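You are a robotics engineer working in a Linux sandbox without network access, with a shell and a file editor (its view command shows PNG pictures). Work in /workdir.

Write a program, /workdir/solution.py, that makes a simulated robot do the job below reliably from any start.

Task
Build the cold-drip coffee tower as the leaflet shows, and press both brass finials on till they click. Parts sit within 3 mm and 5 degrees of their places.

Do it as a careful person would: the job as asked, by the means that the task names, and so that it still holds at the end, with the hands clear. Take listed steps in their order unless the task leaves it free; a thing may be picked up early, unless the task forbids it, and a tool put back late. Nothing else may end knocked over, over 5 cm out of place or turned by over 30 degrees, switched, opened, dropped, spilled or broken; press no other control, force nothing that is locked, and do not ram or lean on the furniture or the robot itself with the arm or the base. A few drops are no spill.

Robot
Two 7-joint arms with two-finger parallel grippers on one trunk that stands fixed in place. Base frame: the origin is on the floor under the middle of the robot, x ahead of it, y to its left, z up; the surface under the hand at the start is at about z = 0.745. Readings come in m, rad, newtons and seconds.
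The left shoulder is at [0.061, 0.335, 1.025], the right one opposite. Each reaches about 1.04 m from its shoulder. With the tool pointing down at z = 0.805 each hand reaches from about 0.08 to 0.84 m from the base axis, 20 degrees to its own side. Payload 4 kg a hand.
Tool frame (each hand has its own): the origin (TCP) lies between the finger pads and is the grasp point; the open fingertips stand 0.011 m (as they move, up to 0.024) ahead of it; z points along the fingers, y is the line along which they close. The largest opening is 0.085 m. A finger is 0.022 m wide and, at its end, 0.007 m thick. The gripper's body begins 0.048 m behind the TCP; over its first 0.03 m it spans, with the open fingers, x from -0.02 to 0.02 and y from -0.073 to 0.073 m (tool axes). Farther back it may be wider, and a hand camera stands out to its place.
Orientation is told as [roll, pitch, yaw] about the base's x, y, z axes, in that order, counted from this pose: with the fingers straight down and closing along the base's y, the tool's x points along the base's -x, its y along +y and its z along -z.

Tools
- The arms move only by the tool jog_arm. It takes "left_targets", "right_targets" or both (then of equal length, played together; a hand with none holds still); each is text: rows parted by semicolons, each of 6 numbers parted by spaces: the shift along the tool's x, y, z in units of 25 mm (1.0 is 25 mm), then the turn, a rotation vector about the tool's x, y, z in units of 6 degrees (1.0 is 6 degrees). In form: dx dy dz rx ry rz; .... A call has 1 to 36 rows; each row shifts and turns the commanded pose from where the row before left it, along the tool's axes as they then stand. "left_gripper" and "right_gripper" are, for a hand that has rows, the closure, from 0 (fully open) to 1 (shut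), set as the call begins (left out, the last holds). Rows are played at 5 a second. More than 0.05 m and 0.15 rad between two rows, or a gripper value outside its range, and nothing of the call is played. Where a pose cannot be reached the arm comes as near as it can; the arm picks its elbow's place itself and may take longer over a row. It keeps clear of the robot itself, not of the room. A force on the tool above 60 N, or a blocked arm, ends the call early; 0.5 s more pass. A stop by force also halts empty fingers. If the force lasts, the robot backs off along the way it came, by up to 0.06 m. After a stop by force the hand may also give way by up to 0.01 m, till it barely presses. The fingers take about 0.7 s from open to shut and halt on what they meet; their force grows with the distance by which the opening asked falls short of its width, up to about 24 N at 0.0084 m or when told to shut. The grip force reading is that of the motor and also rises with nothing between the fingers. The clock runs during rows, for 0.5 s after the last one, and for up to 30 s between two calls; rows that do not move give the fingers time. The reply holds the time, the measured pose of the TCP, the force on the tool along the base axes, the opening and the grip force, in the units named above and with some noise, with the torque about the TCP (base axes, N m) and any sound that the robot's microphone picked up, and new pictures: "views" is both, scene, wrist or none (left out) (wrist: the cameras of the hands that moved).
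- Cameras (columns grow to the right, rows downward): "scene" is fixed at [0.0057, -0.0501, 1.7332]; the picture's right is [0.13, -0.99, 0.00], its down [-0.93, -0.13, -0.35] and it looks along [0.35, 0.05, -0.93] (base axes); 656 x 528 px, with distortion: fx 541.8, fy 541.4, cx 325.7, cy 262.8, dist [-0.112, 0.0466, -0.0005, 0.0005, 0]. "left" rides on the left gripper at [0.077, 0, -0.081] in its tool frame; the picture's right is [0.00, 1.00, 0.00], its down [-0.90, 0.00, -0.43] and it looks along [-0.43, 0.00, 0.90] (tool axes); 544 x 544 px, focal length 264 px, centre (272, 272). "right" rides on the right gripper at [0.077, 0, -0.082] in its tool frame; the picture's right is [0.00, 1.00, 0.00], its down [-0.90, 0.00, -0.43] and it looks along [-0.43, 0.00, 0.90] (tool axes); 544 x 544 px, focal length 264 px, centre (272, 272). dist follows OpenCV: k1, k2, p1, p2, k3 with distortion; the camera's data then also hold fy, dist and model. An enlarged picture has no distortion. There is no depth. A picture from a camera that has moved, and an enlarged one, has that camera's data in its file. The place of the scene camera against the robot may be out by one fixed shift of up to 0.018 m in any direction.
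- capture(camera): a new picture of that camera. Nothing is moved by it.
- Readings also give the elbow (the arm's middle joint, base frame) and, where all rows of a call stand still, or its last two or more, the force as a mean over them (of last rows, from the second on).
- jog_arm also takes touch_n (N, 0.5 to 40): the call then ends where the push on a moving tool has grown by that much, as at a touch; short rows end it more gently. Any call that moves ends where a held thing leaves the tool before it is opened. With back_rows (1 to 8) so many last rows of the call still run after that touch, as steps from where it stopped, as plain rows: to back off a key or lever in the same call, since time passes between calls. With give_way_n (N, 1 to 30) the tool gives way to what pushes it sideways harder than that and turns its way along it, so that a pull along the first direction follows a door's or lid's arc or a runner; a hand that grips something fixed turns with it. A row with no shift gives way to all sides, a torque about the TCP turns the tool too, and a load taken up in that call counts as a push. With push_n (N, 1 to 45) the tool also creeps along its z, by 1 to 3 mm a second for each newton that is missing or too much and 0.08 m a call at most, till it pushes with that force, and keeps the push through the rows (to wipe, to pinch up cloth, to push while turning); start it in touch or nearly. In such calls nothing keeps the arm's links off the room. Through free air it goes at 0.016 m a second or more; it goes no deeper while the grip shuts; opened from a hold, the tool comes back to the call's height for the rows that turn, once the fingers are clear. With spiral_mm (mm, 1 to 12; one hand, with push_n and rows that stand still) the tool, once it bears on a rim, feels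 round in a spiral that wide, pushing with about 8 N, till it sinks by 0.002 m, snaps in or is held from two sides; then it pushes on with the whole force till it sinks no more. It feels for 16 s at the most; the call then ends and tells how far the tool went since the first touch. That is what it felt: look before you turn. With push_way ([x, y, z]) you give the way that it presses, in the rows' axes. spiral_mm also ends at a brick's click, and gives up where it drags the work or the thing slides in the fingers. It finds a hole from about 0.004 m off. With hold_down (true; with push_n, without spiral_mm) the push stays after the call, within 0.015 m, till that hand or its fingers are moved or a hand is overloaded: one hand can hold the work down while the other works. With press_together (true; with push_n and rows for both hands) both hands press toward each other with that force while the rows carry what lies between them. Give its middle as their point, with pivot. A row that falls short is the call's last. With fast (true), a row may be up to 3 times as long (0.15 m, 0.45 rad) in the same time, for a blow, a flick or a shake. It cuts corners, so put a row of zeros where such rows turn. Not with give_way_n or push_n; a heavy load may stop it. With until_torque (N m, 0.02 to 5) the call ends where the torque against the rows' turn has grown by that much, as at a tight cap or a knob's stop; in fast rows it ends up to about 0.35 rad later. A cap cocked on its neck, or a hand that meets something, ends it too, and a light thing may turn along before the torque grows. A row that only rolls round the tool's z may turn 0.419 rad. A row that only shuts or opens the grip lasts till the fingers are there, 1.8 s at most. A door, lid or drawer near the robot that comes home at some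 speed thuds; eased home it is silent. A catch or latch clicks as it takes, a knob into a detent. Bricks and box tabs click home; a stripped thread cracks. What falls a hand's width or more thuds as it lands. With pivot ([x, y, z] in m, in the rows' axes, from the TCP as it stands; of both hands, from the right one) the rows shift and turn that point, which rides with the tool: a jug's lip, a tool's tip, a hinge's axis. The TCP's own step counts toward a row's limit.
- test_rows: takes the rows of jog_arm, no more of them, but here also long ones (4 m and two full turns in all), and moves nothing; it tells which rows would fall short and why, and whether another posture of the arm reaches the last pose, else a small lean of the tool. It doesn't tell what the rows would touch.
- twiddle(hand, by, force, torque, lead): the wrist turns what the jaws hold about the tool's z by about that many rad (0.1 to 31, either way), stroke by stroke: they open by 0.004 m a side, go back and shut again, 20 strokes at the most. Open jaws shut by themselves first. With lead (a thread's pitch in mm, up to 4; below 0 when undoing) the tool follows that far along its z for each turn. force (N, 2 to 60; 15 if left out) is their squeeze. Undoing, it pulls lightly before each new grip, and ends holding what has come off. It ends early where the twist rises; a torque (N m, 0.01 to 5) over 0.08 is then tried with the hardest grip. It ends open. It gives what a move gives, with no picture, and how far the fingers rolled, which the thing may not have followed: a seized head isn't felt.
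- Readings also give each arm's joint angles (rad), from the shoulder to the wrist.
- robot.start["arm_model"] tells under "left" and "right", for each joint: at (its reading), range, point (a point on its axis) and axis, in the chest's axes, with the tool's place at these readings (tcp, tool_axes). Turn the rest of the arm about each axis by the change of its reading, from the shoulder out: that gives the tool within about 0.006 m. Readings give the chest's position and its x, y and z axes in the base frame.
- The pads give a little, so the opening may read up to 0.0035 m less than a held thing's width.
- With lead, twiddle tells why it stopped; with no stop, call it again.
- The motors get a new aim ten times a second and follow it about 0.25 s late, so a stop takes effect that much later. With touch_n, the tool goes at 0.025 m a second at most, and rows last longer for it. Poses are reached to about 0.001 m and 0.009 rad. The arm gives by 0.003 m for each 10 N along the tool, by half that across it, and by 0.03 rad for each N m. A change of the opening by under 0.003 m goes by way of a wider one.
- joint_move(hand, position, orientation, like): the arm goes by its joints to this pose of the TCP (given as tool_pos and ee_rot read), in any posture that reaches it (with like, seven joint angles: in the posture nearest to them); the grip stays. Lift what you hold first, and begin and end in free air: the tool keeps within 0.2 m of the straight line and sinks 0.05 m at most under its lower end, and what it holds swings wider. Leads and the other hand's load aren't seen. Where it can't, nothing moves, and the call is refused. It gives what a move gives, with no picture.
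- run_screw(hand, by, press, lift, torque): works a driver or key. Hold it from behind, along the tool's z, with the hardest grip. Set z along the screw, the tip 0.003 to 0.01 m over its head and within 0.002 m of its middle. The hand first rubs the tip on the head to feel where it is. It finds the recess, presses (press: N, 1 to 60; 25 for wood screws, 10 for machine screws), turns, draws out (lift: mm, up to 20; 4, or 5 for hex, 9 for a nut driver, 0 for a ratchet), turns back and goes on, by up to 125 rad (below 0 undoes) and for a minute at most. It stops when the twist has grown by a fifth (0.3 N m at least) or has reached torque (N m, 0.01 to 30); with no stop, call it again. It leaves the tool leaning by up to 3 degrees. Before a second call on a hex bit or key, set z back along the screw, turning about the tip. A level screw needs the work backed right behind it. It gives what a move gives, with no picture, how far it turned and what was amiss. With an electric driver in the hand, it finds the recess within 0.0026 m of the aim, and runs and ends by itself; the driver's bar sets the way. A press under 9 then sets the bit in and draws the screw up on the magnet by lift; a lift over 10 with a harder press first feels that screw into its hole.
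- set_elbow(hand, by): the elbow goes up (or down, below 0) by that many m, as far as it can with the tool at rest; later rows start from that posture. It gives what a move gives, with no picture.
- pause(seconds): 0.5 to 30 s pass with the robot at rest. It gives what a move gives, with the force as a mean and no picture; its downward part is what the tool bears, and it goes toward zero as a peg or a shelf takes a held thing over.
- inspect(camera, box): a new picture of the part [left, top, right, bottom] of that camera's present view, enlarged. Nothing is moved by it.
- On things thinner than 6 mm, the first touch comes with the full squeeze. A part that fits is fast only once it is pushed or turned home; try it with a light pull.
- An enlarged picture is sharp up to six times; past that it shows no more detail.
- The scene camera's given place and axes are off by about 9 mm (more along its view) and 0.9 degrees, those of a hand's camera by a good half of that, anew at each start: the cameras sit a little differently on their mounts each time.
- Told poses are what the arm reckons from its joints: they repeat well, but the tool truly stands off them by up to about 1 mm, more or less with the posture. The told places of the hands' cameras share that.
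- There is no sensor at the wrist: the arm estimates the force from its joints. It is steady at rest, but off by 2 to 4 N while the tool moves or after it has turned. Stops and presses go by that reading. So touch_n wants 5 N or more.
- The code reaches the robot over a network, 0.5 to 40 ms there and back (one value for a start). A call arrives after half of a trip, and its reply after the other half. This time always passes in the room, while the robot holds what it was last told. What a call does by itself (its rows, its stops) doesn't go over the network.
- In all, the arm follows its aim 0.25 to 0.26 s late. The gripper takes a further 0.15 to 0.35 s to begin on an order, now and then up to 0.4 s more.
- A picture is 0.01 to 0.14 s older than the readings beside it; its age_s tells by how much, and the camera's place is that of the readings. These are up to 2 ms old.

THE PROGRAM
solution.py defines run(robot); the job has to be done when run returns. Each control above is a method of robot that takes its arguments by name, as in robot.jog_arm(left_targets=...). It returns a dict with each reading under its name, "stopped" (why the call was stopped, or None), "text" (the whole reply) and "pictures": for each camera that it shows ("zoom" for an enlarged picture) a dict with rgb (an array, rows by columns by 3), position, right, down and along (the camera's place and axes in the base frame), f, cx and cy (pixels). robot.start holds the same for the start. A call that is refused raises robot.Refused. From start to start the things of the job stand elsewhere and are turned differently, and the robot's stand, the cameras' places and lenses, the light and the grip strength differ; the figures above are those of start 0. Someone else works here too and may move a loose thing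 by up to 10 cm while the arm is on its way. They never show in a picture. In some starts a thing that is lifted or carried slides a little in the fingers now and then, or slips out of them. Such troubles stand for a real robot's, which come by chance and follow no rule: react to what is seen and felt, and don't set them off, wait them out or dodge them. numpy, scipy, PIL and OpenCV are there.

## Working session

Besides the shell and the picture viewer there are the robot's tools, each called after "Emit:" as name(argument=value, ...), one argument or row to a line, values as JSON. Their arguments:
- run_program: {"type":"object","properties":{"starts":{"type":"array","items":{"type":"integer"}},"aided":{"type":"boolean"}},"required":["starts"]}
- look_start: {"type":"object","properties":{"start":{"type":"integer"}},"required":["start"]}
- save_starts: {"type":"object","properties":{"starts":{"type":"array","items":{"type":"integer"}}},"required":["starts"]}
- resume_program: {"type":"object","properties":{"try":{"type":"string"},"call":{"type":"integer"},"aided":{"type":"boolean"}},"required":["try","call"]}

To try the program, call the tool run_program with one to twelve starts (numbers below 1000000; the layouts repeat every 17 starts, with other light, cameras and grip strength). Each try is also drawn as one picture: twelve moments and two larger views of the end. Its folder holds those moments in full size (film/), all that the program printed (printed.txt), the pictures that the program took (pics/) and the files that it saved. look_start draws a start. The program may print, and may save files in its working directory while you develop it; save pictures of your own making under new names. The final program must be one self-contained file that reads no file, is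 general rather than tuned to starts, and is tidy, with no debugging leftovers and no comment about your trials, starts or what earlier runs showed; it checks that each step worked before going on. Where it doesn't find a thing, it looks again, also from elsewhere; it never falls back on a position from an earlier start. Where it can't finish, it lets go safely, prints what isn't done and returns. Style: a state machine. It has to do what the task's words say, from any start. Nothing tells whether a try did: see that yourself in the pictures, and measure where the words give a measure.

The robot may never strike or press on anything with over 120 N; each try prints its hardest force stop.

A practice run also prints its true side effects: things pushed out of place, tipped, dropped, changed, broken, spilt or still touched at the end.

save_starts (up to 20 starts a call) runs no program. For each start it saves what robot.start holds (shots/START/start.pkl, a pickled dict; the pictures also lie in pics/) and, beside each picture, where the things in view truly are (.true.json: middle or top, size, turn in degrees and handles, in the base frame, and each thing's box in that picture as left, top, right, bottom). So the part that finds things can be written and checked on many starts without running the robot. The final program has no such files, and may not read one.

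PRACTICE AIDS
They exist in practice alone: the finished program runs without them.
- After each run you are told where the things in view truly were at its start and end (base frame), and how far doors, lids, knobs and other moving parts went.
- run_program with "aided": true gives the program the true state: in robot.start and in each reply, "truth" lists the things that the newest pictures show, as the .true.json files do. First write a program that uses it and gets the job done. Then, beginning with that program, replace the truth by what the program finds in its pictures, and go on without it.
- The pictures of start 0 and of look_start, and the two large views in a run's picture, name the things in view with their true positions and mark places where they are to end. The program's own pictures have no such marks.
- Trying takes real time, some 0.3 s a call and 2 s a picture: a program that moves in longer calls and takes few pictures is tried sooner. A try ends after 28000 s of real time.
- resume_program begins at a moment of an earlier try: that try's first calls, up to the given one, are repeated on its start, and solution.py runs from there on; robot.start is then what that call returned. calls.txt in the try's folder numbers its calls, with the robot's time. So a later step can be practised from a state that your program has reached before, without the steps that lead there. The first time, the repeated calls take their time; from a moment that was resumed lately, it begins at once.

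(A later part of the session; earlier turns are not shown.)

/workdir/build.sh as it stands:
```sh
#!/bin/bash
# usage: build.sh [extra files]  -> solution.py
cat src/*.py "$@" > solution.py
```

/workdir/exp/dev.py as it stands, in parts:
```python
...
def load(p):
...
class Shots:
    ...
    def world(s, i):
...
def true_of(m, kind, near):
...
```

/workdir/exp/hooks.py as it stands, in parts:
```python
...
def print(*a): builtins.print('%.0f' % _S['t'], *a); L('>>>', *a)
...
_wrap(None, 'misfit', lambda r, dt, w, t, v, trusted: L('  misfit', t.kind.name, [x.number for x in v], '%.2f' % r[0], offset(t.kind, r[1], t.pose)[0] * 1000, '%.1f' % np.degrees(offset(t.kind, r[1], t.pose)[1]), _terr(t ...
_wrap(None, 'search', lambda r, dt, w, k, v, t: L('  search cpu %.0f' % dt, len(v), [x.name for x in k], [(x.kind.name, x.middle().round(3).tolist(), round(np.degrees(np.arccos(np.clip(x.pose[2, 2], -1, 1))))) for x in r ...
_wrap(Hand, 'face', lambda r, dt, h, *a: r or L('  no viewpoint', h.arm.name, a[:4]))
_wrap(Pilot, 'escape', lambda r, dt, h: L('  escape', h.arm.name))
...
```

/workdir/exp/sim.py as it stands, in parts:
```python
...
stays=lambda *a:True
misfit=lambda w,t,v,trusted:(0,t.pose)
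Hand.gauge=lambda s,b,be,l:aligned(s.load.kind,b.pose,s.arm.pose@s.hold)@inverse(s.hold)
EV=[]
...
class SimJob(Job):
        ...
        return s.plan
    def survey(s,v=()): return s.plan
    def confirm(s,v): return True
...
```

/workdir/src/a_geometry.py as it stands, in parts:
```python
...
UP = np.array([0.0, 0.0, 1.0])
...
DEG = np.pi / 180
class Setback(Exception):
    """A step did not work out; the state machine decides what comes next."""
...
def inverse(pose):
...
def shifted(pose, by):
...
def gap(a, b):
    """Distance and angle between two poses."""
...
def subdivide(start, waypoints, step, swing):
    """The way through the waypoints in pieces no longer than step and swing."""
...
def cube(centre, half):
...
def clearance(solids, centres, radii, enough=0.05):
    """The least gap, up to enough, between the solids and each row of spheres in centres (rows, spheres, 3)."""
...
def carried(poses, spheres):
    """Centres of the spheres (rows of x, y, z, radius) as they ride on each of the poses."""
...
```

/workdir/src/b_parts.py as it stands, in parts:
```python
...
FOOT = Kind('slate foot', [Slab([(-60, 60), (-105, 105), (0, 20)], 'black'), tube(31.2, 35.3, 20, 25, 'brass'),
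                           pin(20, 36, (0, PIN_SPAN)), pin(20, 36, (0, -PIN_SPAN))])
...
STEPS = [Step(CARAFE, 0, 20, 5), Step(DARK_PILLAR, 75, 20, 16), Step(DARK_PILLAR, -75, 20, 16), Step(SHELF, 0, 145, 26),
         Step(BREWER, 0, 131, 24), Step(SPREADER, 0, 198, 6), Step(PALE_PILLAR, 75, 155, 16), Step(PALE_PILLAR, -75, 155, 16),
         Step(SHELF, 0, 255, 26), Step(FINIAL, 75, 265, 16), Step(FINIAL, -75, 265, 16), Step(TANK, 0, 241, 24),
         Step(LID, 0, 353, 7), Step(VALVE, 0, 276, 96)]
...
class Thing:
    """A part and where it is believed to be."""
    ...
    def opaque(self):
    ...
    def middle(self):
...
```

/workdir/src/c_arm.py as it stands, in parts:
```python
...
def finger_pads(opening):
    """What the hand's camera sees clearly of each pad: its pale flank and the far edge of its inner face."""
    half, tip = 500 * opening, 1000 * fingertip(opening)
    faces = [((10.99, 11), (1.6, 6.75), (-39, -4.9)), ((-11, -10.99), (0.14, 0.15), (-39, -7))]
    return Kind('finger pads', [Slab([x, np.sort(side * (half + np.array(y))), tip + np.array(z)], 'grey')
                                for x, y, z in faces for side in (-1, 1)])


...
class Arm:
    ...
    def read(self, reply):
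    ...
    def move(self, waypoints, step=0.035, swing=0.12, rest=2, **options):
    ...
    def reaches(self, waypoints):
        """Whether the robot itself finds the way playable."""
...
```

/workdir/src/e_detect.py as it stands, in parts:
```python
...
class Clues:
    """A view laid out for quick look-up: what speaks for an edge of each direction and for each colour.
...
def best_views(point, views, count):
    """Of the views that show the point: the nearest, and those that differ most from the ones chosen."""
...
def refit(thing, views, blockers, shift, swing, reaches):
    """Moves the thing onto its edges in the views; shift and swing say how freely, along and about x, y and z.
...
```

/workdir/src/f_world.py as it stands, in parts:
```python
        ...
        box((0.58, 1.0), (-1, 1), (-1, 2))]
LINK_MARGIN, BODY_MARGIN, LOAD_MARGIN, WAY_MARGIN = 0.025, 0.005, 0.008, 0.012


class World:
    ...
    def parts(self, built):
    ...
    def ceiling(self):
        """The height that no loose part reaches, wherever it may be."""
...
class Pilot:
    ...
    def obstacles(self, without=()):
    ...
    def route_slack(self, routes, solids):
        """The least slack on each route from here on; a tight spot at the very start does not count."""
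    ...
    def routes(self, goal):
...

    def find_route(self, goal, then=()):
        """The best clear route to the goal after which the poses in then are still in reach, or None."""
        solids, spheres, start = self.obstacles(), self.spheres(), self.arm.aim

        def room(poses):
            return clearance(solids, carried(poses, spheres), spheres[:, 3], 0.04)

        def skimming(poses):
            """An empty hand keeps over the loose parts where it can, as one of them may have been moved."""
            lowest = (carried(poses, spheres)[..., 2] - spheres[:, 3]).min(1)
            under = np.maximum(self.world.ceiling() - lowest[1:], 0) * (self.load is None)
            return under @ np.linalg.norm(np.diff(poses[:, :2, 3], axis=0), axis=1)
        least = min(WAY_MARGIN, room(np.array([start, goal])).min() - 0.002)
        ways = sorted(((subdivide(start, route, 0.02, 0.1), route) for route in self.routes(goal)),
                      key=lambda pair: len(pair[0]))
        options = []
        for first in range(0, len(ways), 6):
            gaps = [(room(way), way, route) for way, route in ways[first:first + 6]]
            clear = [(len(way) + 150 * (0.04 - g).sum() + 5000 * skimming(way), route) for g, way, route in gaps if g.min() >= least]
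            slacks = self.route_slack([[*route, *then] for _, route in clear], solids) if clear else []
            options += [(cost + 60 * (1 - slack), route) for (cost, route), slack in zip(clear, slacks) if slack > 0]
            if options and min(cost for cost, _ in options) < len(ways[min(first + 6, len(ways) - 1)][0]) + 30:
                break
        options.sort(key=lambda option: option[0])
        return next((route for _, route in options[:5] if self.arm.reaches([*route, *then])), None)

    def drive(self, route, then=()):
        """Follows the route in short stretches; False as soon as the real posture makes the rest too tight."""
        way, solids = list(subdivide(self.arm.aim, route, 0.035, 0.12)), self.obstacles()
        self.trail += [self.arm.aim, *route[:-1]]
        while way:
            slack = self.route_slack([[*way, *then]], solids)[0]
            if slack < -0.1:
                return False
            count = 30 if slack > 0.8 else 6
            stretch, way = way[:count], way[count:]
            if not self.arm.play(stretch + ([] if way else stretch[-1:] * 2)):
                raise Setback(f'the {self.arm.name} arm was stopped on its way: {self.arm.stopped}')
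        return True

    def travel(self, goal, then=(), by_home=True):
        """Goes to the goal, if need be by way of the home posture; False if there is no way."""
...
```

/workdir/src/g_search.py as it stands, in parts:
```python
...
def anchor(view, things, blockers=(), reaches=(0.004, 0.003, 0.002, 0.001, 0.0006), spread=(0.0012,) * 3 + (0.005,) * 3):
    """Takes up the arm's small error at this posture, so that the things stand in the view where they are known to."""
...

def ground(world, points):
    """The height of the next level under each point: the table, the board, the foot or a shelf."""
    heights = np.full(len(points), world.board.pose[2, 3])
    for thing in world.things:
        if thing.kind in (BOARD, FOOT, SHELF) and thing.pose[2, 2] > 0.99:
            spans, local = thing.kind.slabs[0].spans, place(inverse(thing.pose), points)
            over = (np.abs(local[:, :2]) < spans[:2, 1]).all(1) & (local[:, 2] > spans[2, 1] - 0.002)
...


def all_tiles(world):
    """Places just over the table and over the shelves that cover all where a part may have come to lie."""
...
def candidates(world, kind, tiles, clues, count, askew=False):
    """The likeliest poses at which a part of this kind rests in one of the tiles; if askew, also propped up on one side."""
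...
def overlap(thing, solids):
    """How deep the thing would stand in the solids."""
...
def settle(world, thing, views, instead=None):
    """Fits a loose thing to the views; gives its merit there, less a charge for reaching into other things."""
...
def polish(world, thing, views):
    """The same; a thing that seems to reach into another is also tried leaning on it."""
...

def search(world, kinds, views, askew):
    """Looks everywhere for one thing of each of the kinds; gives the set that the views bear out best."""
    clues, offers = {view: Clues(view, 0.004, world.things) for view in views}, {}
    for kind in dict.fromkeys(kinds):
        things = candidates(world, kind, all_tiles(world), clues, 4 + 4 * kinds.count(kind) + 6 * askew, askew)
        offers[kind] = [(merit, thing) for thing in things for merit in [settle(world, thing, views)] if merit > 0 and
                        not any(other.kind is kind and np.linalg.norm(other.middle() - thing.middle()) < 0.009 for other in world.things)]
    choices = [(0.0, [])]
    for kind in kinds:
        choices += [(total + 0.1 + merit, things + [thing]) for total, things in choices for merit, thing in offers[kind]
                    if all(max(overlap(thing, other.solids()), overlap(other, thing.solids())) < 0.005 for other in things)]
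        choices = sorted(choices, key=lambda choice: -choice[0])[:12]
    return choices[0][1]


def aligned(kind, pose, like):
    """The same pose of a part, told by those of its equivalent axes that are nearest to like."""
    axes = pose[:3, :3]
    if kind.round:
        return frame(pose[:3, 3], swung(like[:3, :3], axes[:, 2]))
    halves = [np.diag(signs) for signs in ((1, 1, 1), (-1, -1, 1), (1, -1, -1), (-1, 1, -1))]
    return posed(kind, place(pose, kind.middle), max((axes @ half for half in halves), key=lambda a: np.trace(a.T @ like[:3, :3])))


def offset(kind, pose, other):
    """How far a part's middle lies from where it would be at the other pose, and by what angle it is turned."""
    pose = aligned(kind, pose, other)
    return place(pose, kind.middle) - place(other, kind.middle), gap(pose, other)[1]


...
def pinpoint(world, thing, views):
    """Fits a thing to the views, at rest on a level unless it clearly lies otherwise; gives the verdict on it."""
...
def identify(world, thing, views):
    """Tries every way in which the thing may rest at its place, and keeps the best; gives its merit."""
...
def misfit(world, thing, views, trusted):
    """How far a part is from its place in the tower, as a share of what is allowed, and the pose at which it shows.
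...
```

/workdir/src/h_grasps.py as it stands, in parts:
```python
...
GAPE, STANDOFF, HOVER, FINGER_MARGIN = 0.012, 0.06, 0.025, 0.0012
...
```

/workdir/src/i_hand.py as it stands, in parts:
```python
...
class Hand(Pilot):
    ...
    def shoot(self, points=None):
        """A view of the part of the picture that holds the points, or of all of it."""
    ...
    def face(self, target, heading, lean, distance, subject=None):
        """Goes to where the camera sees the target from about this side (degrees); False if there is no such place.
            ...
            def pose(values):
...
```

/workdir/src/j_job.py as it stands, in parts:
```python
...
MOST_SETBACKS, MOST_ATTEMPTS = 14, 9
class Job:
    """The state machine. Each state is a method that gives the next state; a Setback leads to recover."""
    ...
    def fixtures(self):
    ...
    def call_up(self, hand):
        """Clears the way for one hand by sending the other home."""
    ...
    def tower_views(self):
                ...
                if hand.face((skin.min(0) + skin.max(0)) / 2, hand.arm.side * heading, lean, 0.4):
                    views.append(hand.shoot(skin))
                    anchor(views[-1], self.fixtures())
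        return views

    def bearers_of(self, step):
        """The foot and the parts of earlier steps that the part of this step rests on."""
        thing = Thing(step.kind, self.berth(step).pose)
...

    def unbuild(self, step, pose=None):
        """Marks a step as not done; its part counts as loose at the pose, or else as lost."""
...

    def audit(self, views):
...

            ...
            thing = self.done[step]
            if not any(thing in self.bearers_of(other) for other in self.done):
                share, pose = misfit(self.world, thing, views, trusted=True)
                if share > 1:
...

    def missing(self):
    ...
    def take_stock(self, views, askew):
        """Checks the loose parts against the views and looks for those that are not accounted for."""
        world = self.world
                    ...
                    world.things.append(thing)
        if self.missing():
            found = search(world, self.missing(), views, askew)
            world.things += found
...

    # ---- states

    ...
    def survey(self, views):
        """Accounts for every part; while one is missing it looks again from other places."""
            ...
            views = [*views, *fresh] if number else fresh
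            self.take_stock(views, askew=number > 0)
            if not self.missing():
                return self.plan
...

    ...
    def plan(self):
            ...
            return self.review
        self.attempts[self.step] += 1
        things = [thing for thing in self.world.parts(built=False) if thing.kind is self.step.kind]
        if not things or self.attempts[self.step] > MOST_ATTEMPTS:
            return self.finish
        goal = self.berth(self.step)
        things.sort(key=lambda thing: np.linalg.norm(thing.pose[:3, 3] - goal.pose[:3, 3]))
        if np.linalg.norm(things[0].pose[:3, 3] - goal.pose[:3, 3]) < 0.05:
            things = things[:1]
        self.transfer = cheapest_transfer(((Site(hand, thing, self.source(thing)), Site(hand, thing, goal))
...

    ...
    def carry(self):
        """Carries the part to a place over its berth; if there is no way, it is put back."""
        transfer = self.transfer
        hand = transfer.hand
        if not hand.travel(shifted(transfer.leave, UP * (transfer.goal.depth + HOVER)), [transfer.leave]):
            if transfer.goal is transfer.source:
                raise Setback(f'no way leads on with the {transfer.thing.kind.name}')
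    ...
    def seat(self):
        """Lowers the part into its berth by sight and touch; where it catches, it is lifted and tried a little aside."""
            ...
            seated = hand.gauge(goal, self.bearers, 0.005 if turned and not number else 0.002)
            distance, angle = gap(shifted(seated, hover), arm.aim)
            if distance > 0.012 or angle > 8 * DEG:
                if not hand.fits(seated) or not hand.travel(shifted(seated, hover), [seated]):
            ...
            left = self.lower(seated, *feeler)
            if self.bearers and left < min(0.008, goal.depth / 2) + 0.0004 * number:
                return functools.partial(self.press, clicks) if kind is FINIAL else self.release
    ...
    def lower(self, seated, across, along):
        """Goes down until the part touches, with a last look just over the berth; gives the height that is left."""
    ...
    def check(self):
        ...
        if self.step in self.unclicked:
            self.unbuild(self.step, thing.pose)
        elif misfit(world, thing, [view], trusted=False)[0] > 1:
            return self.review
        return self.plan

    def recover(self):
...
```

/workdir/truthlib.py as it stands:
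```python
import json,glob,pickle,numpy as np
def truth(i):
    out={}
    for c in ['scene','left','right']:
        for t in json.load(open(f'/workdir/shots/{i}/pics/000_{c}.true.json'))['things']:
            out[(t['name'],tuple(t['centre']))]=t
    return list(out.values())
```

```bash
cd /workdir && grep -h " down " runs/0{14,15,16,17,20,21,22}*/log.txt | python3 -c "
import sys,re,numpy as np
L=[l for l in sys.stdin]
z=np.array([float(re.search(r'down \[([^\]]*)\]',l).group(1).split()[2]) for l in L])
print(len(z),np.percentile(z,[0,1,5,50,95,99,100]))
for l,v in zip(L,z):
    if v<-0.3 or v>3.5: print(l.rstrip())"
```

```text
414 [-219.8     -3.292   -0.635    1.05    19.04    95.561   96.8  ]
  178   down [-0.7 -0.5 -8.9] F [ 1.6 -1.3  1.3] open 58.4 NO TOUCH
  467   down [-0.1 -0.2 -1.4] F [1.8 0.  1.9] open 14.0
  539   down [ 0.1  0.1 -1. ] F [-0.3  0.8  1.9] open 23.6
 1040   down [ 0.   0.1 95.3] F [ 1.5 -1.8  0.9] open 17.6
 1045   down [ 0.2 -0.  95.6] F [0.1 0.  0.8] open 17.6
 1061   down [-0.3  1.6 -0.8] F [ 0.8  0.3 -0.3] open 17.6
  465   down [-0.6 -0.2 -0.9] F [-0.1 -0.2  0.7] open 13.6
  957   down [ 0.6  0.7 -1.8] F [-1.2  0.3  0.8] open 17.6
  206   down [ 0.2  0.3 -0.4] F [ 0.2 -0.8  2.3] open 23.6
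  718   down [ 0.3  0.3 17.3] F [-0.4 -1.2  0.2] open 21.6
  726   down [ 0.2  0.  17.7] F [-0.3 -1.2  0.7] open 21.6
  734   down [ 1.3 -1.3 18. ] F [ 1.8 -0.4 -0.1] open 22.1
  742   down [ 0.4  2.4 18.5] F [ 0.4 -0.4  0.5] open 22.1
  750   down [ 2.4  1.3 19.3] F [-0.6 -0.5  0.6] open 22.1
  757   down [-1.3 -0.2 19.9] F [ 0.1 -0.2  1.1] open 22.1
  765   down [ 1.1 -3.3 20.5] F [-0.8  0.3  1.6] open 22.1
  772   down [-0.7  3.3 21. ] F [ 0.3 -0.9  0.5] open 22.1
  841   down [ 0.8  0.3 16.7] F [0.5 0.  1.2] open 21.6
  850   down [ 0.5  0.4 17. ] F [-0.4 -0.9  0.5] open 21.6
  858   down [ 0.5 -1.8 17.6] F [-0.7  0.7  0.8] open 21.6
  866   down [-0.1  2.  17.6] F [-0.3  0.7  0.9] open 21.6
  874   down [ 2.5  0.8 18.1] F [ 0.1 -0.7  0.2] open 21.6
  882   down [-1.2  0.2 18.5] F [ 0.2 -0.3  0.4] open 21.6
  889   down [ 1.  -3.7 18.9] F [-0.2  0.5  0.9] open 21.6
  897   down [-0.3  3.7 19.5] F [-0.9  0.9  0. ] open 21.6
 1038   down [ 0.7  0.6 17.7] F [-0.4 -0.2  0.3] open 20.8
 1046   down [ 0.2 -0.3 18.2] F [ 0.4 -1.8 -0.3] open 20.8
 1054   down [ 0.5 -1.6 18.5] F [-0.2 -0.2  0.7] open 20.8
 1061   down [-0.3  1.3 19.6] F [0.  0.  0.8] open 20.8
 1068   down [ 2.2 -0.2 20. ] F [-0.1  0.   0.8] open 20.8
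 1076   down [-1.4 -1.  20.2] F [0.2 0.  1.1] open 20.8
 1084   down [ 0.7 -4.  20. ] F [ 0.2  0.  -0.5] open 20.8
 1091   down [ 0.2  3.2 20.8] F [-0.7  0.8  1.1] open 20.8
 1108   down [-0.6  0.1  4.1] F [0.7 0.3 0.8] open 20.8
 1152   down [ 0.3  0.3 16. ] F [-0.3 -0.6  1.3] open 20.8
 1161   down [ 0.  -0.4 16.6] F [ 1.1 -0.4  1.3] open 20.8
 1170   down [ 0.5 -1.5 17.2] F [ 0.  -0.9  1.2] open 20.8
 1178   down [ 0.2  1.3 18. ] F [0.4 0.2 0.9] open 20.8
 1186   down [ 2.1  0.8 18.3] F [ 0.3 -0.8  0.7] open 20.8
 1194   down [-1.3 -0.9 18.7] F [-0.7  0.3  0.8] open 20.8
 1202   down [ 1.5 -3.6 18.9] F [-0.4 -0.5  0. ] open 20.8
 1210   down [-0.8  3.3 18.9] F [-0.3 -0.5  0.5] open 20.8
 1273   down [ 0.8  0.5 15. ] F [-0.1 -1.2  0. ] open 21.1
 1282   down [ 0.  -0.4 15.3] F [0.2 0.8 0.1] open 21.1
 1290   down [ 0.7 -1.5 16.3] F [ 0.1 -0.7  1.3] open 21.1
 1299   down [-0.9  2.1 17.2] F [0.  0.4 0.4] open 21.1
 1307   down [ 2.1  1.2 17.2] F [-0.1  0.5  0.8] open 21.1
 1315   down [-1.5 -0.5 18.1] F [-0.6 -0.1  0.5] open 21.1
 1323   down [ 1.7 -2.6 18.1] F [ 0.2 -1.2 -1.4] open 21.1
 1331   down [-1.6  3.1 18.1] F [0.3 1.2 1.3] open 21.1
 1396   down [-0.4 -0.8 15.9] F [ 0.3 -0.3  0.6] open 21.1
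 1405   down [ 0.8 -0.  16.5] F [-0.8 -1.1 -0.2] open 21.1
 1413   down [-0.  -1.5 17.2] F [0.5 0.2 0.7] open 21.1
 1421   down [ 0.5  2.3 18.1] F [-0.4  0.6  0.1] open 21.1
 1429   down [ 1.8 -0.6 18.5] F [0.3 0.  0.9] open 21.1
 1437   down [-1.8 -0.6 18.6] F [0.  0.  1.4] open 21.1
 1444   down [-0.  -3.4 18.6] F [ 0.2 -0.4  0.7] open 21.1
 1452   down [ 0.3  3.  18.8] F [-0.4  0.5  0.3] open 21.1
 1547   down [ 1.2 -0.4 -1.4] F [ 0.8  0.2 -0.1] open 21.6
  391   down [-0.   0.1 -0.5] F [-0.6 -1.1  2.1] open 23.5
  529   down [ 0.4  0.4 -0.4] F [ 1.6 -1.1  0.5] open 23.7
  402   down [ 0.5  0.2 -0.6] F [0.6 0.9 0.8] open 13.6
  323   down [ 0.9  1.4 27.3] F [-0.3  0.6  0.5] open 56.1
  664   down [-0.2 -0.1 -0.6] F [ 1.3 -0.4  1.1] open 23.5
 1242   down [  -1.9 -256.  -219.8] F [ 0.5 -1.3  0.7] open 59.6
  276   down [-0.1 -0.2 13. ] F [ 0.8 -1.  -0.9] open 23.8
  618   down [-4.5  3.  11.5] F [-1.   1.4 -1.7] open 23.1
  626   down [-0.9  0.4 18.1] F [-0.7 -1.   1.7] open 23.1
  634   down [-1.3  1.4 17.6] F [-0.2  0.4  1.1] open 23.1
  641   down [ 1.7  0.3 18.8] F [ 0.5 -0.3  0.3] open 23.1
  648   down [-0.7 -1.3 18.5] F [-0.3  0.4  1.1] open 23.1
  656   down [ 0.5  1.9 18.3] F [-0.1  0.7  0.5] open 23.1
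  664   down [-3.1  2.4 16.8] F [-0.2  0.1  1.7] open 23.1
  671   down [ 3.1 -1.5 18.8] F [-0.1 -0.3  0.6] open 23.1
  697   down [-0.7  3.1  9.3] F [-0.6  0.6  0. ] open 23.1
  990   down [ 0.1 -0.  -0.7] F [-0.3  0.6  0.7] open 21.5
 1077   down [ 0.1 -0.5 -1.6] F [0.4 0.5 0.2] open 22.1
  222   down [ 0.9  1.9 -0.6] F [2.2 0.4 1.2] open 59.2
  306   down [ 0.7  0.6 12.5] F [2.1 0.6 1.9] open 23.6
  318   down [ 0.5  0.3 -1. ] F [ 3.3 -0.2  1.9] open 23.6
  354   down [ 0.   0.1 22.5] F [-0.6  1.8  1.4] open 56.0
  369   down [ 0.3 -0.3 -3.5] F [-1.9  0.1 -0.2] open 56.0
  434   down [0.7 0.8 7.3] F [-1.7  1.1  0.6] open 50.8
  595   down [ 0.3 -0.4  7.9] F [ 1.9 -0.2  0.5] open 51.6
  681   down [ 0.8 -1.2 -1.9] F [-0.8 -0.1 -1.3] open 51.2
  868   down [ 0.5 -0.4 -4.6] F [0.  1.7 1.8] open 13.6
  296   down [ 0.8 -0.9 40. ] F [ 1.2 -1.6  1.6] open 50.0
  549   down [ 0.4  0.4 -1.3] F [ 1.5 -1.8  0.9] open 23.8
  310   down [ 0.1  0.6 -0.4] F [ 0.5 -0.3 -0.2] open 23.6
  535   down [-0.3  0.4 -0.5] F [ 1.2 -1.6 -1.1] open 23.6
  766   down [-0.3  0.3 -0.5] F [-0.8  0.9  0.7] open 21.7
  456   down [ 0.4 -1.1 -0.5] F [-1.6  0.4  1.9] open 13.4
  224   down [-0.2  0.5 -0.6] F [0.4 0.6 1.2] open 23.6
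  772   down [ 0.1 -0.5 -0.7] F [-0.4 -1.2  0.1] open 21.3
  957   down [ 0.5  1.4 -1. ] F [-0.6  0.6  0.8] open 17.7
  432   down [ 0.8  0.  -0.6] F [1.1 0.7 0.7] open 13.6
  251   down [ 0.2  0.6 13.6] F [-1.4  0.  -1.4] open 23.8
  857   down [ 1.1  1.  -1.2] F [-1.2  1.9  1.4] open 21.6
 1075   down [-0.4  0.1 95.7] F [0.5 1.  1.5] open 17.6
 1084   down [ 0.1 -0.5 96.2] F [-1.7  1.1  1.9] open 17.6
 1092   down [ 0.9  1.3 96.5] F [-0.5  0.2  0.1] open 17.6
 1101   down [-1.1 -1.9 96.8] F [-1.  -1.3  0.5] open 17.6
  807   down [-0.5 -0.5 -0.4] F [-1.5  0.6  1. ] open 20.8
  255   down [-0.3  0.2 -0.5] F [-0.3 -1.5  0.8] open 23.6
  363   down [ 0.7  0.3 28.5] F [0.2 0.6 0.3] open 56.1
  428   down [ 0.9  0.1 -0.6] F [ 1.  -1.4 -0.9] open 51.7
  567   down [-0.5  0.7 -0.5] F [-0.3  1.9  0.6] open 23.5
 1046   down [ 0.5 -1.  -4.7] F [-0.2 -0.4  1.1] open 21.6
 1414   down [0.2 0.2 7.5] F [ 0.5 -0.2  0.1] open 58.3
 1421   down [-0.3 -0.1  7.3] F [-0.2  0.3  0.4] open 58.3
 1429   down [2.  0.3 7.6] F [0.5 0.4 0.7] open 58.3
 1438   down [-1.9  0.2  7.7] F [-0.3 -0.8 -0.4] open 58.3
 1448   down [0.7 2.  7.5] F [0.2 0.1 0.1] open 58.3
 1463   down [-0.2 -1.8  7.4] F [0.4 0.2 0.6] open 58.3
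 1476   down [ 3.5 -0.   7.5] F [ 0.7  0.9 -0.3] open 58.3
 1488   down [-3.3  0.   7.4] F [-0.5 -0.1 -0.5] open 58.3
 1644   down [ 0.5 -0.3  6.6] F [ 0.5  0.2 -0.6] open 60.1
 1652   down [0.  0.1 5.6] F [0.3 0.4 0.5] open 60.1
 1661   down [-2.  -0.2  6.6] F [-0.6  0.2  0.9] open 60.1
 1669   down [ 3. -0.  7.] F [-0.4 -0.1  0.2] open 60.1
 1678   down [ 0.3 -2.2  6. ] F [-0.3  0.8  0.7] open 60.1
 1686   down [0.9 1.8 7. ] F [0.1 0.1 1.3] open 60.1
 1694   down [-3.4 -0.6  6.1] F [0.2 0.1 0. ] open 60.1
 1703   down [ 3.1 -0.6  6.4] F [ 0.  -0.9  0.8] open 60.1
  616   down [-0.3  0.5 14.3] F [0.1 0.4 0.5] open 56.2
  628   down [ 0.2  0.6 26.8] F [-1.  -0.3 -1.4] open 56.2
  805   down [-0.1  0.2 13. ] F [ 1.6  1.1 -0.2] open 21.5
  938   down [-0.9 -0.4 -0.9] F [-0.5  1.5  1.1] open 58.9
  537   down [-0.2  0.5 -0.7] F [-0.5  0.8  0.7] open 24.1
```

```bash
cd /workdir && cp -r src src_022 && python3 - <<'E'
import re
def sub(f,a,b,n=1):
    s=open(f).read(); assert s.count(a)==n,(f,a,s.count(a)); open(f,'w').write(s.replace(a,b))
# pads
sub('src/c_arm.py',"faces = [((10.99, 11), (1.6, 6.75), (-39, -4.9)), ((-11, -10.99), (0.14, 0.15), (-39, -7))]",
    "faces = [((11.69, 11.7), (1.6, 6.75), (-38.6, -4.5)), ((-10.3, -10.29), (0.14, 0.15), (-38.6, -6.6))]")
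# routes
sub('src/f_world.py',"LINK_MARGIN, BODY_MARGIN, LOAD_MARGIN, WAY_MARGIN = 0.025, 0.005, 0.008, 0.012\n",
    "LINK_MARGIN, BODY_MARGIN, LOAD_MARGIN, WAY_MARGIN = 0.025, 0.005, 0.008, 0.012\nSAG = 0.04  # how far a part may slide down in the fingers on its way\n")
s=open('src/f_world.py').read()
a=s.index("    def find_route(self"); b=s.index("    def drive(self")
s=s[:a]+'''    def skimming(self, way, solids, spheres):
        """The area by which a way runs too low.

        An empty hand keeps over the loose parts, as one may have been moved; a load keeps room to sag.
        """
        centres, radii = carried(way[1:], spheres), spheres[:, 3]
        if self.load is None:
            under = self.world.ceiling() - (centres[..., 2] - radii).min(1)
        else:
            skin = slice(-len(self.load.kind.skin), None)
            under = 3 * (WAY_MARGIN - clearance(solids, centres[:, skin] - UP * SAG, radii[skin], WAY_MARGIN))
        return np.maximum(under, 0) @ np.linalg.norm(np.diff(way[:, :2, 3], axis=0), axis=1)

    def scraping(self, route, solids, spheres):
        """By how much any spot of hand or load comes too near to something, and nearer than at the route's ends."""
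        centres, radii = carried(subdivide(self.arm.aim, [self.arm.aim, *route], 0.004, 0.02), spheres), spheres[:, 3]
        tight = clearance(solids, centres, radii, 0.003) < 0.003
        tight[[0, -1]] = True
        gaps = clearance(solids, centres[tight].reshape(-1, 1, 3), np.zeros(1), 0.06).reshape(-1, len(radii)) - radii
        return max(0.0, (np.minimum(gaps[[0, -1]].min(0), 0.003) - 0.001 - gaps).max())

    def find_route(self, goal, then=()):
        """The best clear route to the goal after which the poses in then are still in reach, or None."""
        solids, spheres, start = self.obstacles(), self.spheres(), self.arm.aim

        def room(poses):
            return clearance(solids, carried(poses, spheres), spheres[:, 3], 0.04)

        def toll(gaps, way, route):
            scrape = self.scraping(route, solids, spheres) if gaps.min() < WAY_MARGIN else 0.0
            return len(way) + 150 * (0.04 - gaps).sum() + 5000 * self.skimming(way, solids, spheres) + 50000 * scrape
        least = min(WAY_MARGIN, room(np.array([start, goal])).min() - 0.002)
        ways = sorted(((subdivide(start, route, 0.02, 0.1), route) for route in self.routes(goal)),
                      key=lambda pair: len(pair[0]))
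        options = []
        for first in range(0, len(ways), 6):
            batch = [(room(way), way, route) for way, route in ways[first:first + 6]]
            clear = [entry for entry in batch if entry[0].min() >= least]
            slacks = self.route_slack([[*route, *then] for *_, route in clear], solids) if clear else []
            options += [(toll(*entry) + 60 * (1 - slack), entry[2]) for entry, slack in zip(clear, slacks) if slack > 0]
            if options and min(cost for cost, _ in options) < len(ways[min(first + 6, len(ways) - 1)][0]) + 30:
                break
        options.sort(key=lambda option: option[0])
        return next((route for _, route in options[:5] if self.arm.reaches([*route, *then])), None)

'''+s[b:]
open('src/f_world.py','w').write(s)
E
OMP_NUM_THREADS=1 python3 /tmp/b.py | grep array
```

```text
(0, 0, 0) [array([ 0.4 , -0.41,  1.09]), array([ 0.55, -0.18,  1.16]), array([ 0.55, -0.15,  1.09])]
(0, 0.001, 0) [array([ 0.4 , -0.41,  1.09]), array([ 0.55, -0.18,  1.16]), array([ 0.55, -0.15,  1.09])]
(0, 0.002, 0) [array([ 0.4 , -0.41,  1.09]), array([ 0.55, -0.18,  1.16]), array([ 0.55, -0.15,  1.09])]
(0, 0.003, 0) [array([ 0.4 , -0.41,  1.09]), array([ 0.55, -0.18,  1.16]), array([ 0.55, -0.15,  1.09])]
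(0, 0.004, 0) [array([ 0.4 , -0.41,  1.09]), array([ 0.55, -0.18,  1.16]), array([ 0.55, -0.15,  1.09])]
```

```bash
cd /workdir && python3 - <<'E'
def sub(f,a,b,n=1):
    s=open(f).read(); assert s.count(a)==n,(f,a,s.count(a)); open(f,'w').write(s.replace(a,b))
def block(f,start,end,new):
    s=open(f).read(); a=s.index(start); b=s.index(end,a); open(f,'w').write(s[:a]+new+s[b:])
G='src/g_search.py'; J='src/j_job.py'
block(G,"def search(world","def aligned(",'''def search(world, kinds, views, askew):
    """Looks everywhere for things of these kinds; gives each find with its merit, the best first."""
    clues, offers = {view: Clues(view, 0.004, world.things) for view in views}, []
    for kind in dict.fromkeys(kinds):
        things = candidates(world, kind, all_tiles(world), clues, 4 + 4 * kinds.count(kind) + 6 * askew, askew)
        offers += [(settle(world, thing, views), thing) for thing in things]
    return sorted(offers, key=lambda offer: -offer[0])


def clashes(thing, others):
    """Whether the thing cannot be there together with the others."""
    return any(max(overlap(thing, other.solids()), overlap(other, thing.solids())) > 0.005 or
               (other.kind is thing.kind and np.linalg.norm(other.middle() - thing.middle()) < 0.009)
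               for other in others)


def best_set(world, kinds, offers):
    """Of the offers, at most one thing for each of the kinds: the set that the views bear out best."""
    offers = [(merit, thing) for merit, thing in offers
              if merit > 0 and not clashes(thing, [other for other in world.things if other.kind is thing.kind])]
    choices = [(0.0, [])]
    for kind in kinds:
        choices += [(total + 0.1 + merit, things + [thing]) for total, things in choices for merit, thing in offers
                    if thing.kind is kind and not clashes(thing, things)]
        choices = sorted(choices, key=lambda choice: -choice[0])[:12]
    return choices[0][1]


''')
sub(G,"def ground(world, points):",'''def follow_shift(world, views):
    """Moves the board and the foot, with what stands on them, to where the views show them, if they were pushed."""
    tower = [world.foot, *world.parts(built=True)]
    aboard = [thing for thing in world.parts(built=False) if ground(world, thing.middle()[None])[0] > world.board.pose[2, 3]]
    for base, *riders in ([world.board, *tower, *aboard], tower):
        seen, blockers = Thing(base.kind, base.pose), world.opaque([base])
        refit(seen, views, blockers, (0.03, 0.03, 0.0002), (1e-4, 1e-4, 0.05), (0.02, 0.012, 0.008, 0.005, 0.003, 0.002))
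        gain = judge(seen, views, blockers, 0.002).edges - judge(base, views, blockers, 0.002).edges
        if gain > 0.1 and np.any(np.array(gap(seen.pose, base.pose)) > (0.004, 1.5 * DEG)):
            print(f'The {base.kind.name} has shifted.')
            motion = seen.pose @ inverse(base.pose)
            for thing in (base, *riders):
                thing.pose = motion @ thing.pose


def ground(world, points):''')
sub(J,'''                    views.append(hand.shoot(skin))
                    anchor(views[-1], self.fixtures())
        return views
''','''                    views.append(hand.shoot(skin))
        follow_shift(self.world, views)
        for view in views:
            anchor(view, self.fixtures())
        return views
''')
sub(J,'''    def unbuild(self''','''    def covered(self, step):
        """Whether the part of a later step is in the way of lifting the part of this one."""
        later = [solid for other in STEPS[STEPS.index(step) + 1:] if other in self.done for solid in self.done[other].solids()]
        berth = self.berth(step)
        return any(overlap(Thing(step.kind, shifted(berth.pose, UP * rise)), later) > 0
                   for rise in np.linspace(0.005, berth.depth + HOVER, 4))

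    def unbuild(self''')
sub(J,"            if not any(thing in self.bearers_of(other) for other in self.done):\n","            if not self.covered(step):\n")
block(J,"        if self.missing():\n            found = search","    # ---- states",'''        offers = search(world, self.missing(), views, askew) if self.missing() else []
        found = best_set(world, self.missing(), offers)
        world.things += found
        for thing in found:
            polish(world, thing, views)
            pinpoint(world, thing, best_views(thing.middle(), views, 5))
        return [thing for merit, thing in offers if merit > -0.2]

    def follow_up(self, hints):
        """Looks closely where the views hint at a missing part, and keeps what is there; gives the new views."""
        views, tried = [], []
        for thing in hints:
            if len(tried) < 3 and thing.kind in self.missing() and not clashes(thing, self.world.things[3:] + tried):
                tried.append(Thing(thing.kind, thing.pose))
                hand = min(self.hands, key=lambda hand: np.linalg.norm(hand.arm.home[:3, 3] - thing.middle()))
                self.call_up(hand)
                if hand.face(thing.middle(), 0, 20, 0.26, thing):
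                    views.append(hand.shoot(cube(thing.middle(), thing.kind.extent + 0.012)))
                    if identify(self.world, thing, views[-1:]) > 0.08:
                        self.world.things.append(thing)
        return views

''')
sub(J,'''"""Checks the loose parts against the views and looks for those that are not accounted for."""''','''"""Checks the loose parts against the views and looks for those that are not accounted for; gives weak finds too."""''')
sub(J,"            self.take_stock(views, askew=number > 0)\n","            views = views + self.follow_up(self.take_stock(views, askew=number > 0))\n")
sub(J,'''        self.attempts[self.step] += 1
        things = [thing for thing in self.world.parts(built=False) if thing.kind is self.step.kind]
        if not things or self.attempts[self.step] > MOST_ATTEMPTS:
            return self.finish
''','''        things = [thing for thing in self.world.parts(built=False) if thing.kind is self.step.kind]
        self.attempts[self.step] += 1 if things else MOST_ATTEMPTS // 2
        if self.attempts[self.step] > MOST_ATTEMPTS or self.covered(self.step):
            return self.finish
        if not things:
            raise Setback(f'the {self.step.kind.name} is not in sight')
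''')
sub(J,'''        """Carries the part to a place over its berth; if there is no way, it is put back."""
        transfer = self.transfer
        hand = transfer.hand
        if not hand.travel(shifted(transfer.leave, UP * (transfer.goal.depth + HOVER)), [transfer.leave]):
''','''        """Carries the part to a place over its berth, with room to sag if it can; if there is no way, it is put back."""
        transfer = self.transfer
        hand, over = transfer.hand, shifted(transfer.leave, UP * (transfer.goal.depth + HOVER))
        if not hand.travel(shifted(over, UP * SAG), [transfer.leave], by_home=False) and not hand.travel(over, [transfer.leave]):
''')
sub(J,"            distance, angle = gap(shifted(seated, hover), arm.aim)\n","            distance, angle = gap(shifted(seated, UP * max(hover[2], arm.aim[2, 3] - seated[2, 3])), arm.aim)\n")
sub(J,"            if self.bearers and left < min(0.008","            if self.bearers and -0.008 < left < min(0.008")
sub(J,'''            self.unbuild(self.step, thing.pose)
        elif misfit(world, thing, [view], trusted=False)[0] > 1:
            return self.review
        return self.plan
''','''            self.unbuild(self.step, thing.pose)
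            return self.review
        return self.review if misfit(world, thing, [view], trusted=False)[0] > 1 else self.plan
''')
H='exp/hooks.py'
sub(H,"for x in r]))\n_wrap(Hand, 'face'","for x in [o[1] for o in r if o[0] > -0.2][:9]], np.round([o[0] * 100 for o in r][:12])))\n_wrap(None, 'best_set', lambda r, dt, w, k, o: k and L('  found', [(x.kind.name, x.middle().round(3).tolist(), round(np.degrees(np.arccos(np.clip(x.pose[2, 2], -1, 1))))) for x in r]))\n_wrap(Hand, 'face'")
E
cat > /tmp/a.py <<'E'
exec(open('/workdir/exp/dev.py').read())
import builtins
for run in ['022_start32','022_start23','022_start43','022_start64','021_start25','021_start27','020_start18','020_start19','017_start50']:
    S=Shots(run); idx=[i for i,m in enumerate(S.raw) if m['state']=='review' and S.raw[i-1]['state']!='review']
    for i in idx[:3]:
        W=S.world(i); views=[S.view(k) for k in range(i,min(i+4,len(S.raw))) if S.raw[k]['state']=='review']
        _j=judge; log=[]
        def judge(t,*a):
            r=_j(t,*a); log.append('%s %.2f'%((t.pose[:2,3]*1000).round(1),r.edges)); return r
        t0=time.time(); follow_shift(W,views); judge=_j
        print(run,i,len(views),log,'err',(W.foot.middle()-true_of(S.raw[i],FOOT,W.foot.middle()))*1000,'%.1fs'%(time.time()-t0))
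E
OMP_NUM_THREADS=1 python3 /tmp/a.py
```

```text
The parts board has shifted.
022_start32 112 4 ['[490.6 -53.5] 0.76', '[486.2 -74.9] 0.29', '[550.6 -53.8] 0.83', '[550.6 -54. ] 0.84'] err [1.56 1.03 0.94] 1.3s
The parts board has shifted.
022_start32 136 4 ['[490.3 -53.6] 0.74', '[486.2 -74.9] 0.29', '[550.4 -54.1] 0.82', '[550.3 -54.1] 0.82'] err [1.34 0.9  0.98] 1.4s
The parts board has shifted.
022_start32 169 4 ['[490.6 -53.8] 0.76', '[486.2 -74.9] 0.29', '[550.7 -54.3] 0.83', '[550.6 -54.3] 0.83'] err [1.57 0.66 0.96] 2.0s
022_start23 53 4 ['[436.6 -75.3] 0.77', '[435.9 -74.7] 0.76', '[496.7 -74.8] 0.82', '[496.2 -74.8] 0.82'] err [1.2  0.23 0.62] 1.4s
022_start23 70 4 ['[436.6 -74.9] 0.77', '[435.9 -74.7] 0.75', '[496.7 -74.5] 0.82', '[496.2 -74.8] 0.80'] err [1.2  0.23 0.62] 1.6s
022_start23 138 4 ['[436.4 -74.9] 0.73', '[435.9 -74.7] 0.72', '[496.5 -74.2] 0.77', '[496.2 -74.8] 0.74'] err [1.2  0.23 0.62] 2.2s
022_start43 96 4 ['[435.5 -77. ] 0.73', '[434.9 -76.2] 0.66', '[495.8 -75.9] 0.74', '[495.4 -75.9] 0.75'] err [ 0.38 -0.91 -0.09] 1.5s
022_start43 118 4 ['[435.8 -76.7] 0.72', '[434.9 -76.2] 0.60', '[495.8 -75.9] 0.67', '[495.4 -75.9] 0.66'] err [ 0.38 -0.91 -0.09] 1.5s
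022_start64 99 4 ['[385.6 -74.4] 0.74', '[384.5 -74.8] 0.71', '[445.5 -75.3] 0.80', '[444.8 -75. ] 0.77'] err [-0.23  0.02  0.5 ] 1.6s
022_start64 123 4 ['[385.4 -74.7] 0.75', '[384.5 -74.8] 0.73', '[445.5 -75. ] 0.80', '[444.8 -75. ] 0.77'] err [-0.23  0.02  0.5 ] 2.0s
021_start25 104 4 ['[436.3 -73.8] 0.78', '[435.8 -74.8] 0.72', '[496.1 -74.1] 0.75', '[495.8 -75. ] 0.72'] err [ 0.84 -0.02  0.37] 1.4s
021_start27 89 4 ['[435.1  26.5] 0.74', '[434.7  26. ] 0.69', '[495.   26.4] 0.78', '[495.1  25.8] 0.77'] err [0.12 0.82 0.12] 2.1s
021_start27 119 4 ['[435.1  26.7] 0.73', '[434.7  26. ] 0.69', '[494.8  26.6] 0.76', '[495.1  25.8] 0.75'] err [0.12 0.82 0.12] 1.7s
020_start18 57 4 ['[432.2  28.8] 0.70', '[434.   24.8] 0.61', '[492.9  26. ] 0.76', '[494.3  25.9] 0.68'] err [-0.66  0.9  -1.22] 1.8s
020_start18 82 4 ['[432.6  30.1] 0.69', '[434.   24.8] 0.61', '[493.1  27. ] 0.77', '[494.3  25.9] 0.69'] err [-0.66  0.9  -1.22] 1.6s
020_start18 167 4 ['[433.4  27.2] 0.60', '[434.   24.8] 0.54', '[493.3  25.6] 0.74', '[494.3  25.9] 0.72'] err [nan nan nan] 1.9s
020_start19 40 4 ['[385.1 -27.3] 0.80', '[384.5 -24.5] 0.82', '[444.7 -25.5] 0.85', '[445.  -24.6] 0.82'] err [0.98 0.42 0.76] 1.6s
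020_start19 85 4 ['[384.7 -24.7] 0.73', '[384.5 -24.5] 0.74', '[444.5 -24.9] 0.80', '[445.  -24.6] 0.78'] err [-0.02  0.42  0.76] 1.5s
020_start19 133 4 ['[384.6 -24.6] 0.72', '[384.5 -24.5] 0.72', '[444.1 -24.6] 0.80', '[445.  -24.6] 0.77'] err [-0.02  0.42  0.76] 1.8s
```

```bash
cd /workdir && python3 - <<'E'
def sub(f,a,b,n=1):
    s=open(f).read(); assert s.count(a)==n,(f,a,s.count(a)); open(f,'w').write(s.replace(a,b))
sub('src/g_search.py',"if gain > 0.1 and np.any(np.array(gap(seen.pose, base.pose)) > (0.004, 1.5 * DEG)):","if gain > 0.2 and np.any(np.array(gap(seen.pose, base.pose)) > (0.005, 1.5 * DEG)):")
sub('src/j_job.py'," > MOST_ATTEMPTS or self.covered(self.step):"," > MOST_ATTEMPTS:")
s=open('exp/sim.py').read()
s=s.replace("misfit=lambda","follow_shift=lambda *a:None\nmisfit=lambda")
s=s.replace("    def survey(s,v=()):","    def seat(s):\n        t=s.transfer\n        if t.hand.arm.aim[2,3]-t.leave[2,3]<t.goal.depth+HOVER+0.02: EV.append('low hover '+t.thing.kind.name)\n        return Job.seat(s)\n    def lower(s,seated,*a):\n        s.transfer.hand.arm.move([seated]); return 0.0\n    def survey(s,v=()):")
open('exp/sim.py','w').write(s)
E
(OMP_NUM_THREADS=1 timeout 570 python3 exp/sim.py 0 2 4 6 8 10 12 14 16 > /tmp/o1 2>&1 & OMP_NUM_THREADS=1 timeout 570 python3 exp/sim.py 1 3 5 7 9 11 13 15 > /tmp/o2 2>&1; wait); cat /tmp/o1 /tmp/o2 | cut -c1-150
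```

```text
(no output)
```

```bash
cd /workdir && time (OMP_NUM_THREADS=1 timeout 300 python3 -u exp/sim.py 0 2>&1 | cut -c1-150)
```

```text
   carafe l (45.0, True) 4.2 -96/45>30/45  t5
   pillar r (45.0, True) 3.5 105/45>-30/45  t9
   pillar l (30.0, True) 3.9 44/29>-90/29  t5
   shelf r (15.0, True) 2.0 90/14>90/14  t2
   cylinder l (15.0, True) 3.7 114/15>-120/14  t5
   spreader l (7.5, True) 6.2 92/7>-150/7  t11
   pillar r (37.5, True) 3.4 75/37>90/37  t36
   pillar r (52.5, True) 2.7 119/52>90/52  t13
   shelf l (15.0, True) 2.9 -90/14>-90/14  t2
   finial r (30.0, True) 4.7 121/30>119/29  t27
   finial r (0.0, True) 5.4 -1/0>90/0  t10
   tank r (60.0, True) 3.0 110/59>105/59  t8
   lid r (7.5, True) 6.1 28/7>44/7  t7
   rod r (45.0, False) 6.7 150/45>90/45  t7
The tower is built and both finials clicked.
layout 0 robot 554 s calls 323 cpu 176 parts 14
     escape right in overlook from [0.4  0.07 0.92] -30/45
        onward [ 0.12  0.14 -0.04  0.12] q [ 0.4 -0.2 -0.1  2.  -2.4 -1.   1.8]
     low hover brass finial
real	2m56.994s
user	2m56.662s
sys	0m0.141s
```

```bash
cd /workdir && ./build.sh exp/hooks.py && python3 -c "import ast;ast.parse(open('solution.py').read())"
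```

```text
(no output)
```

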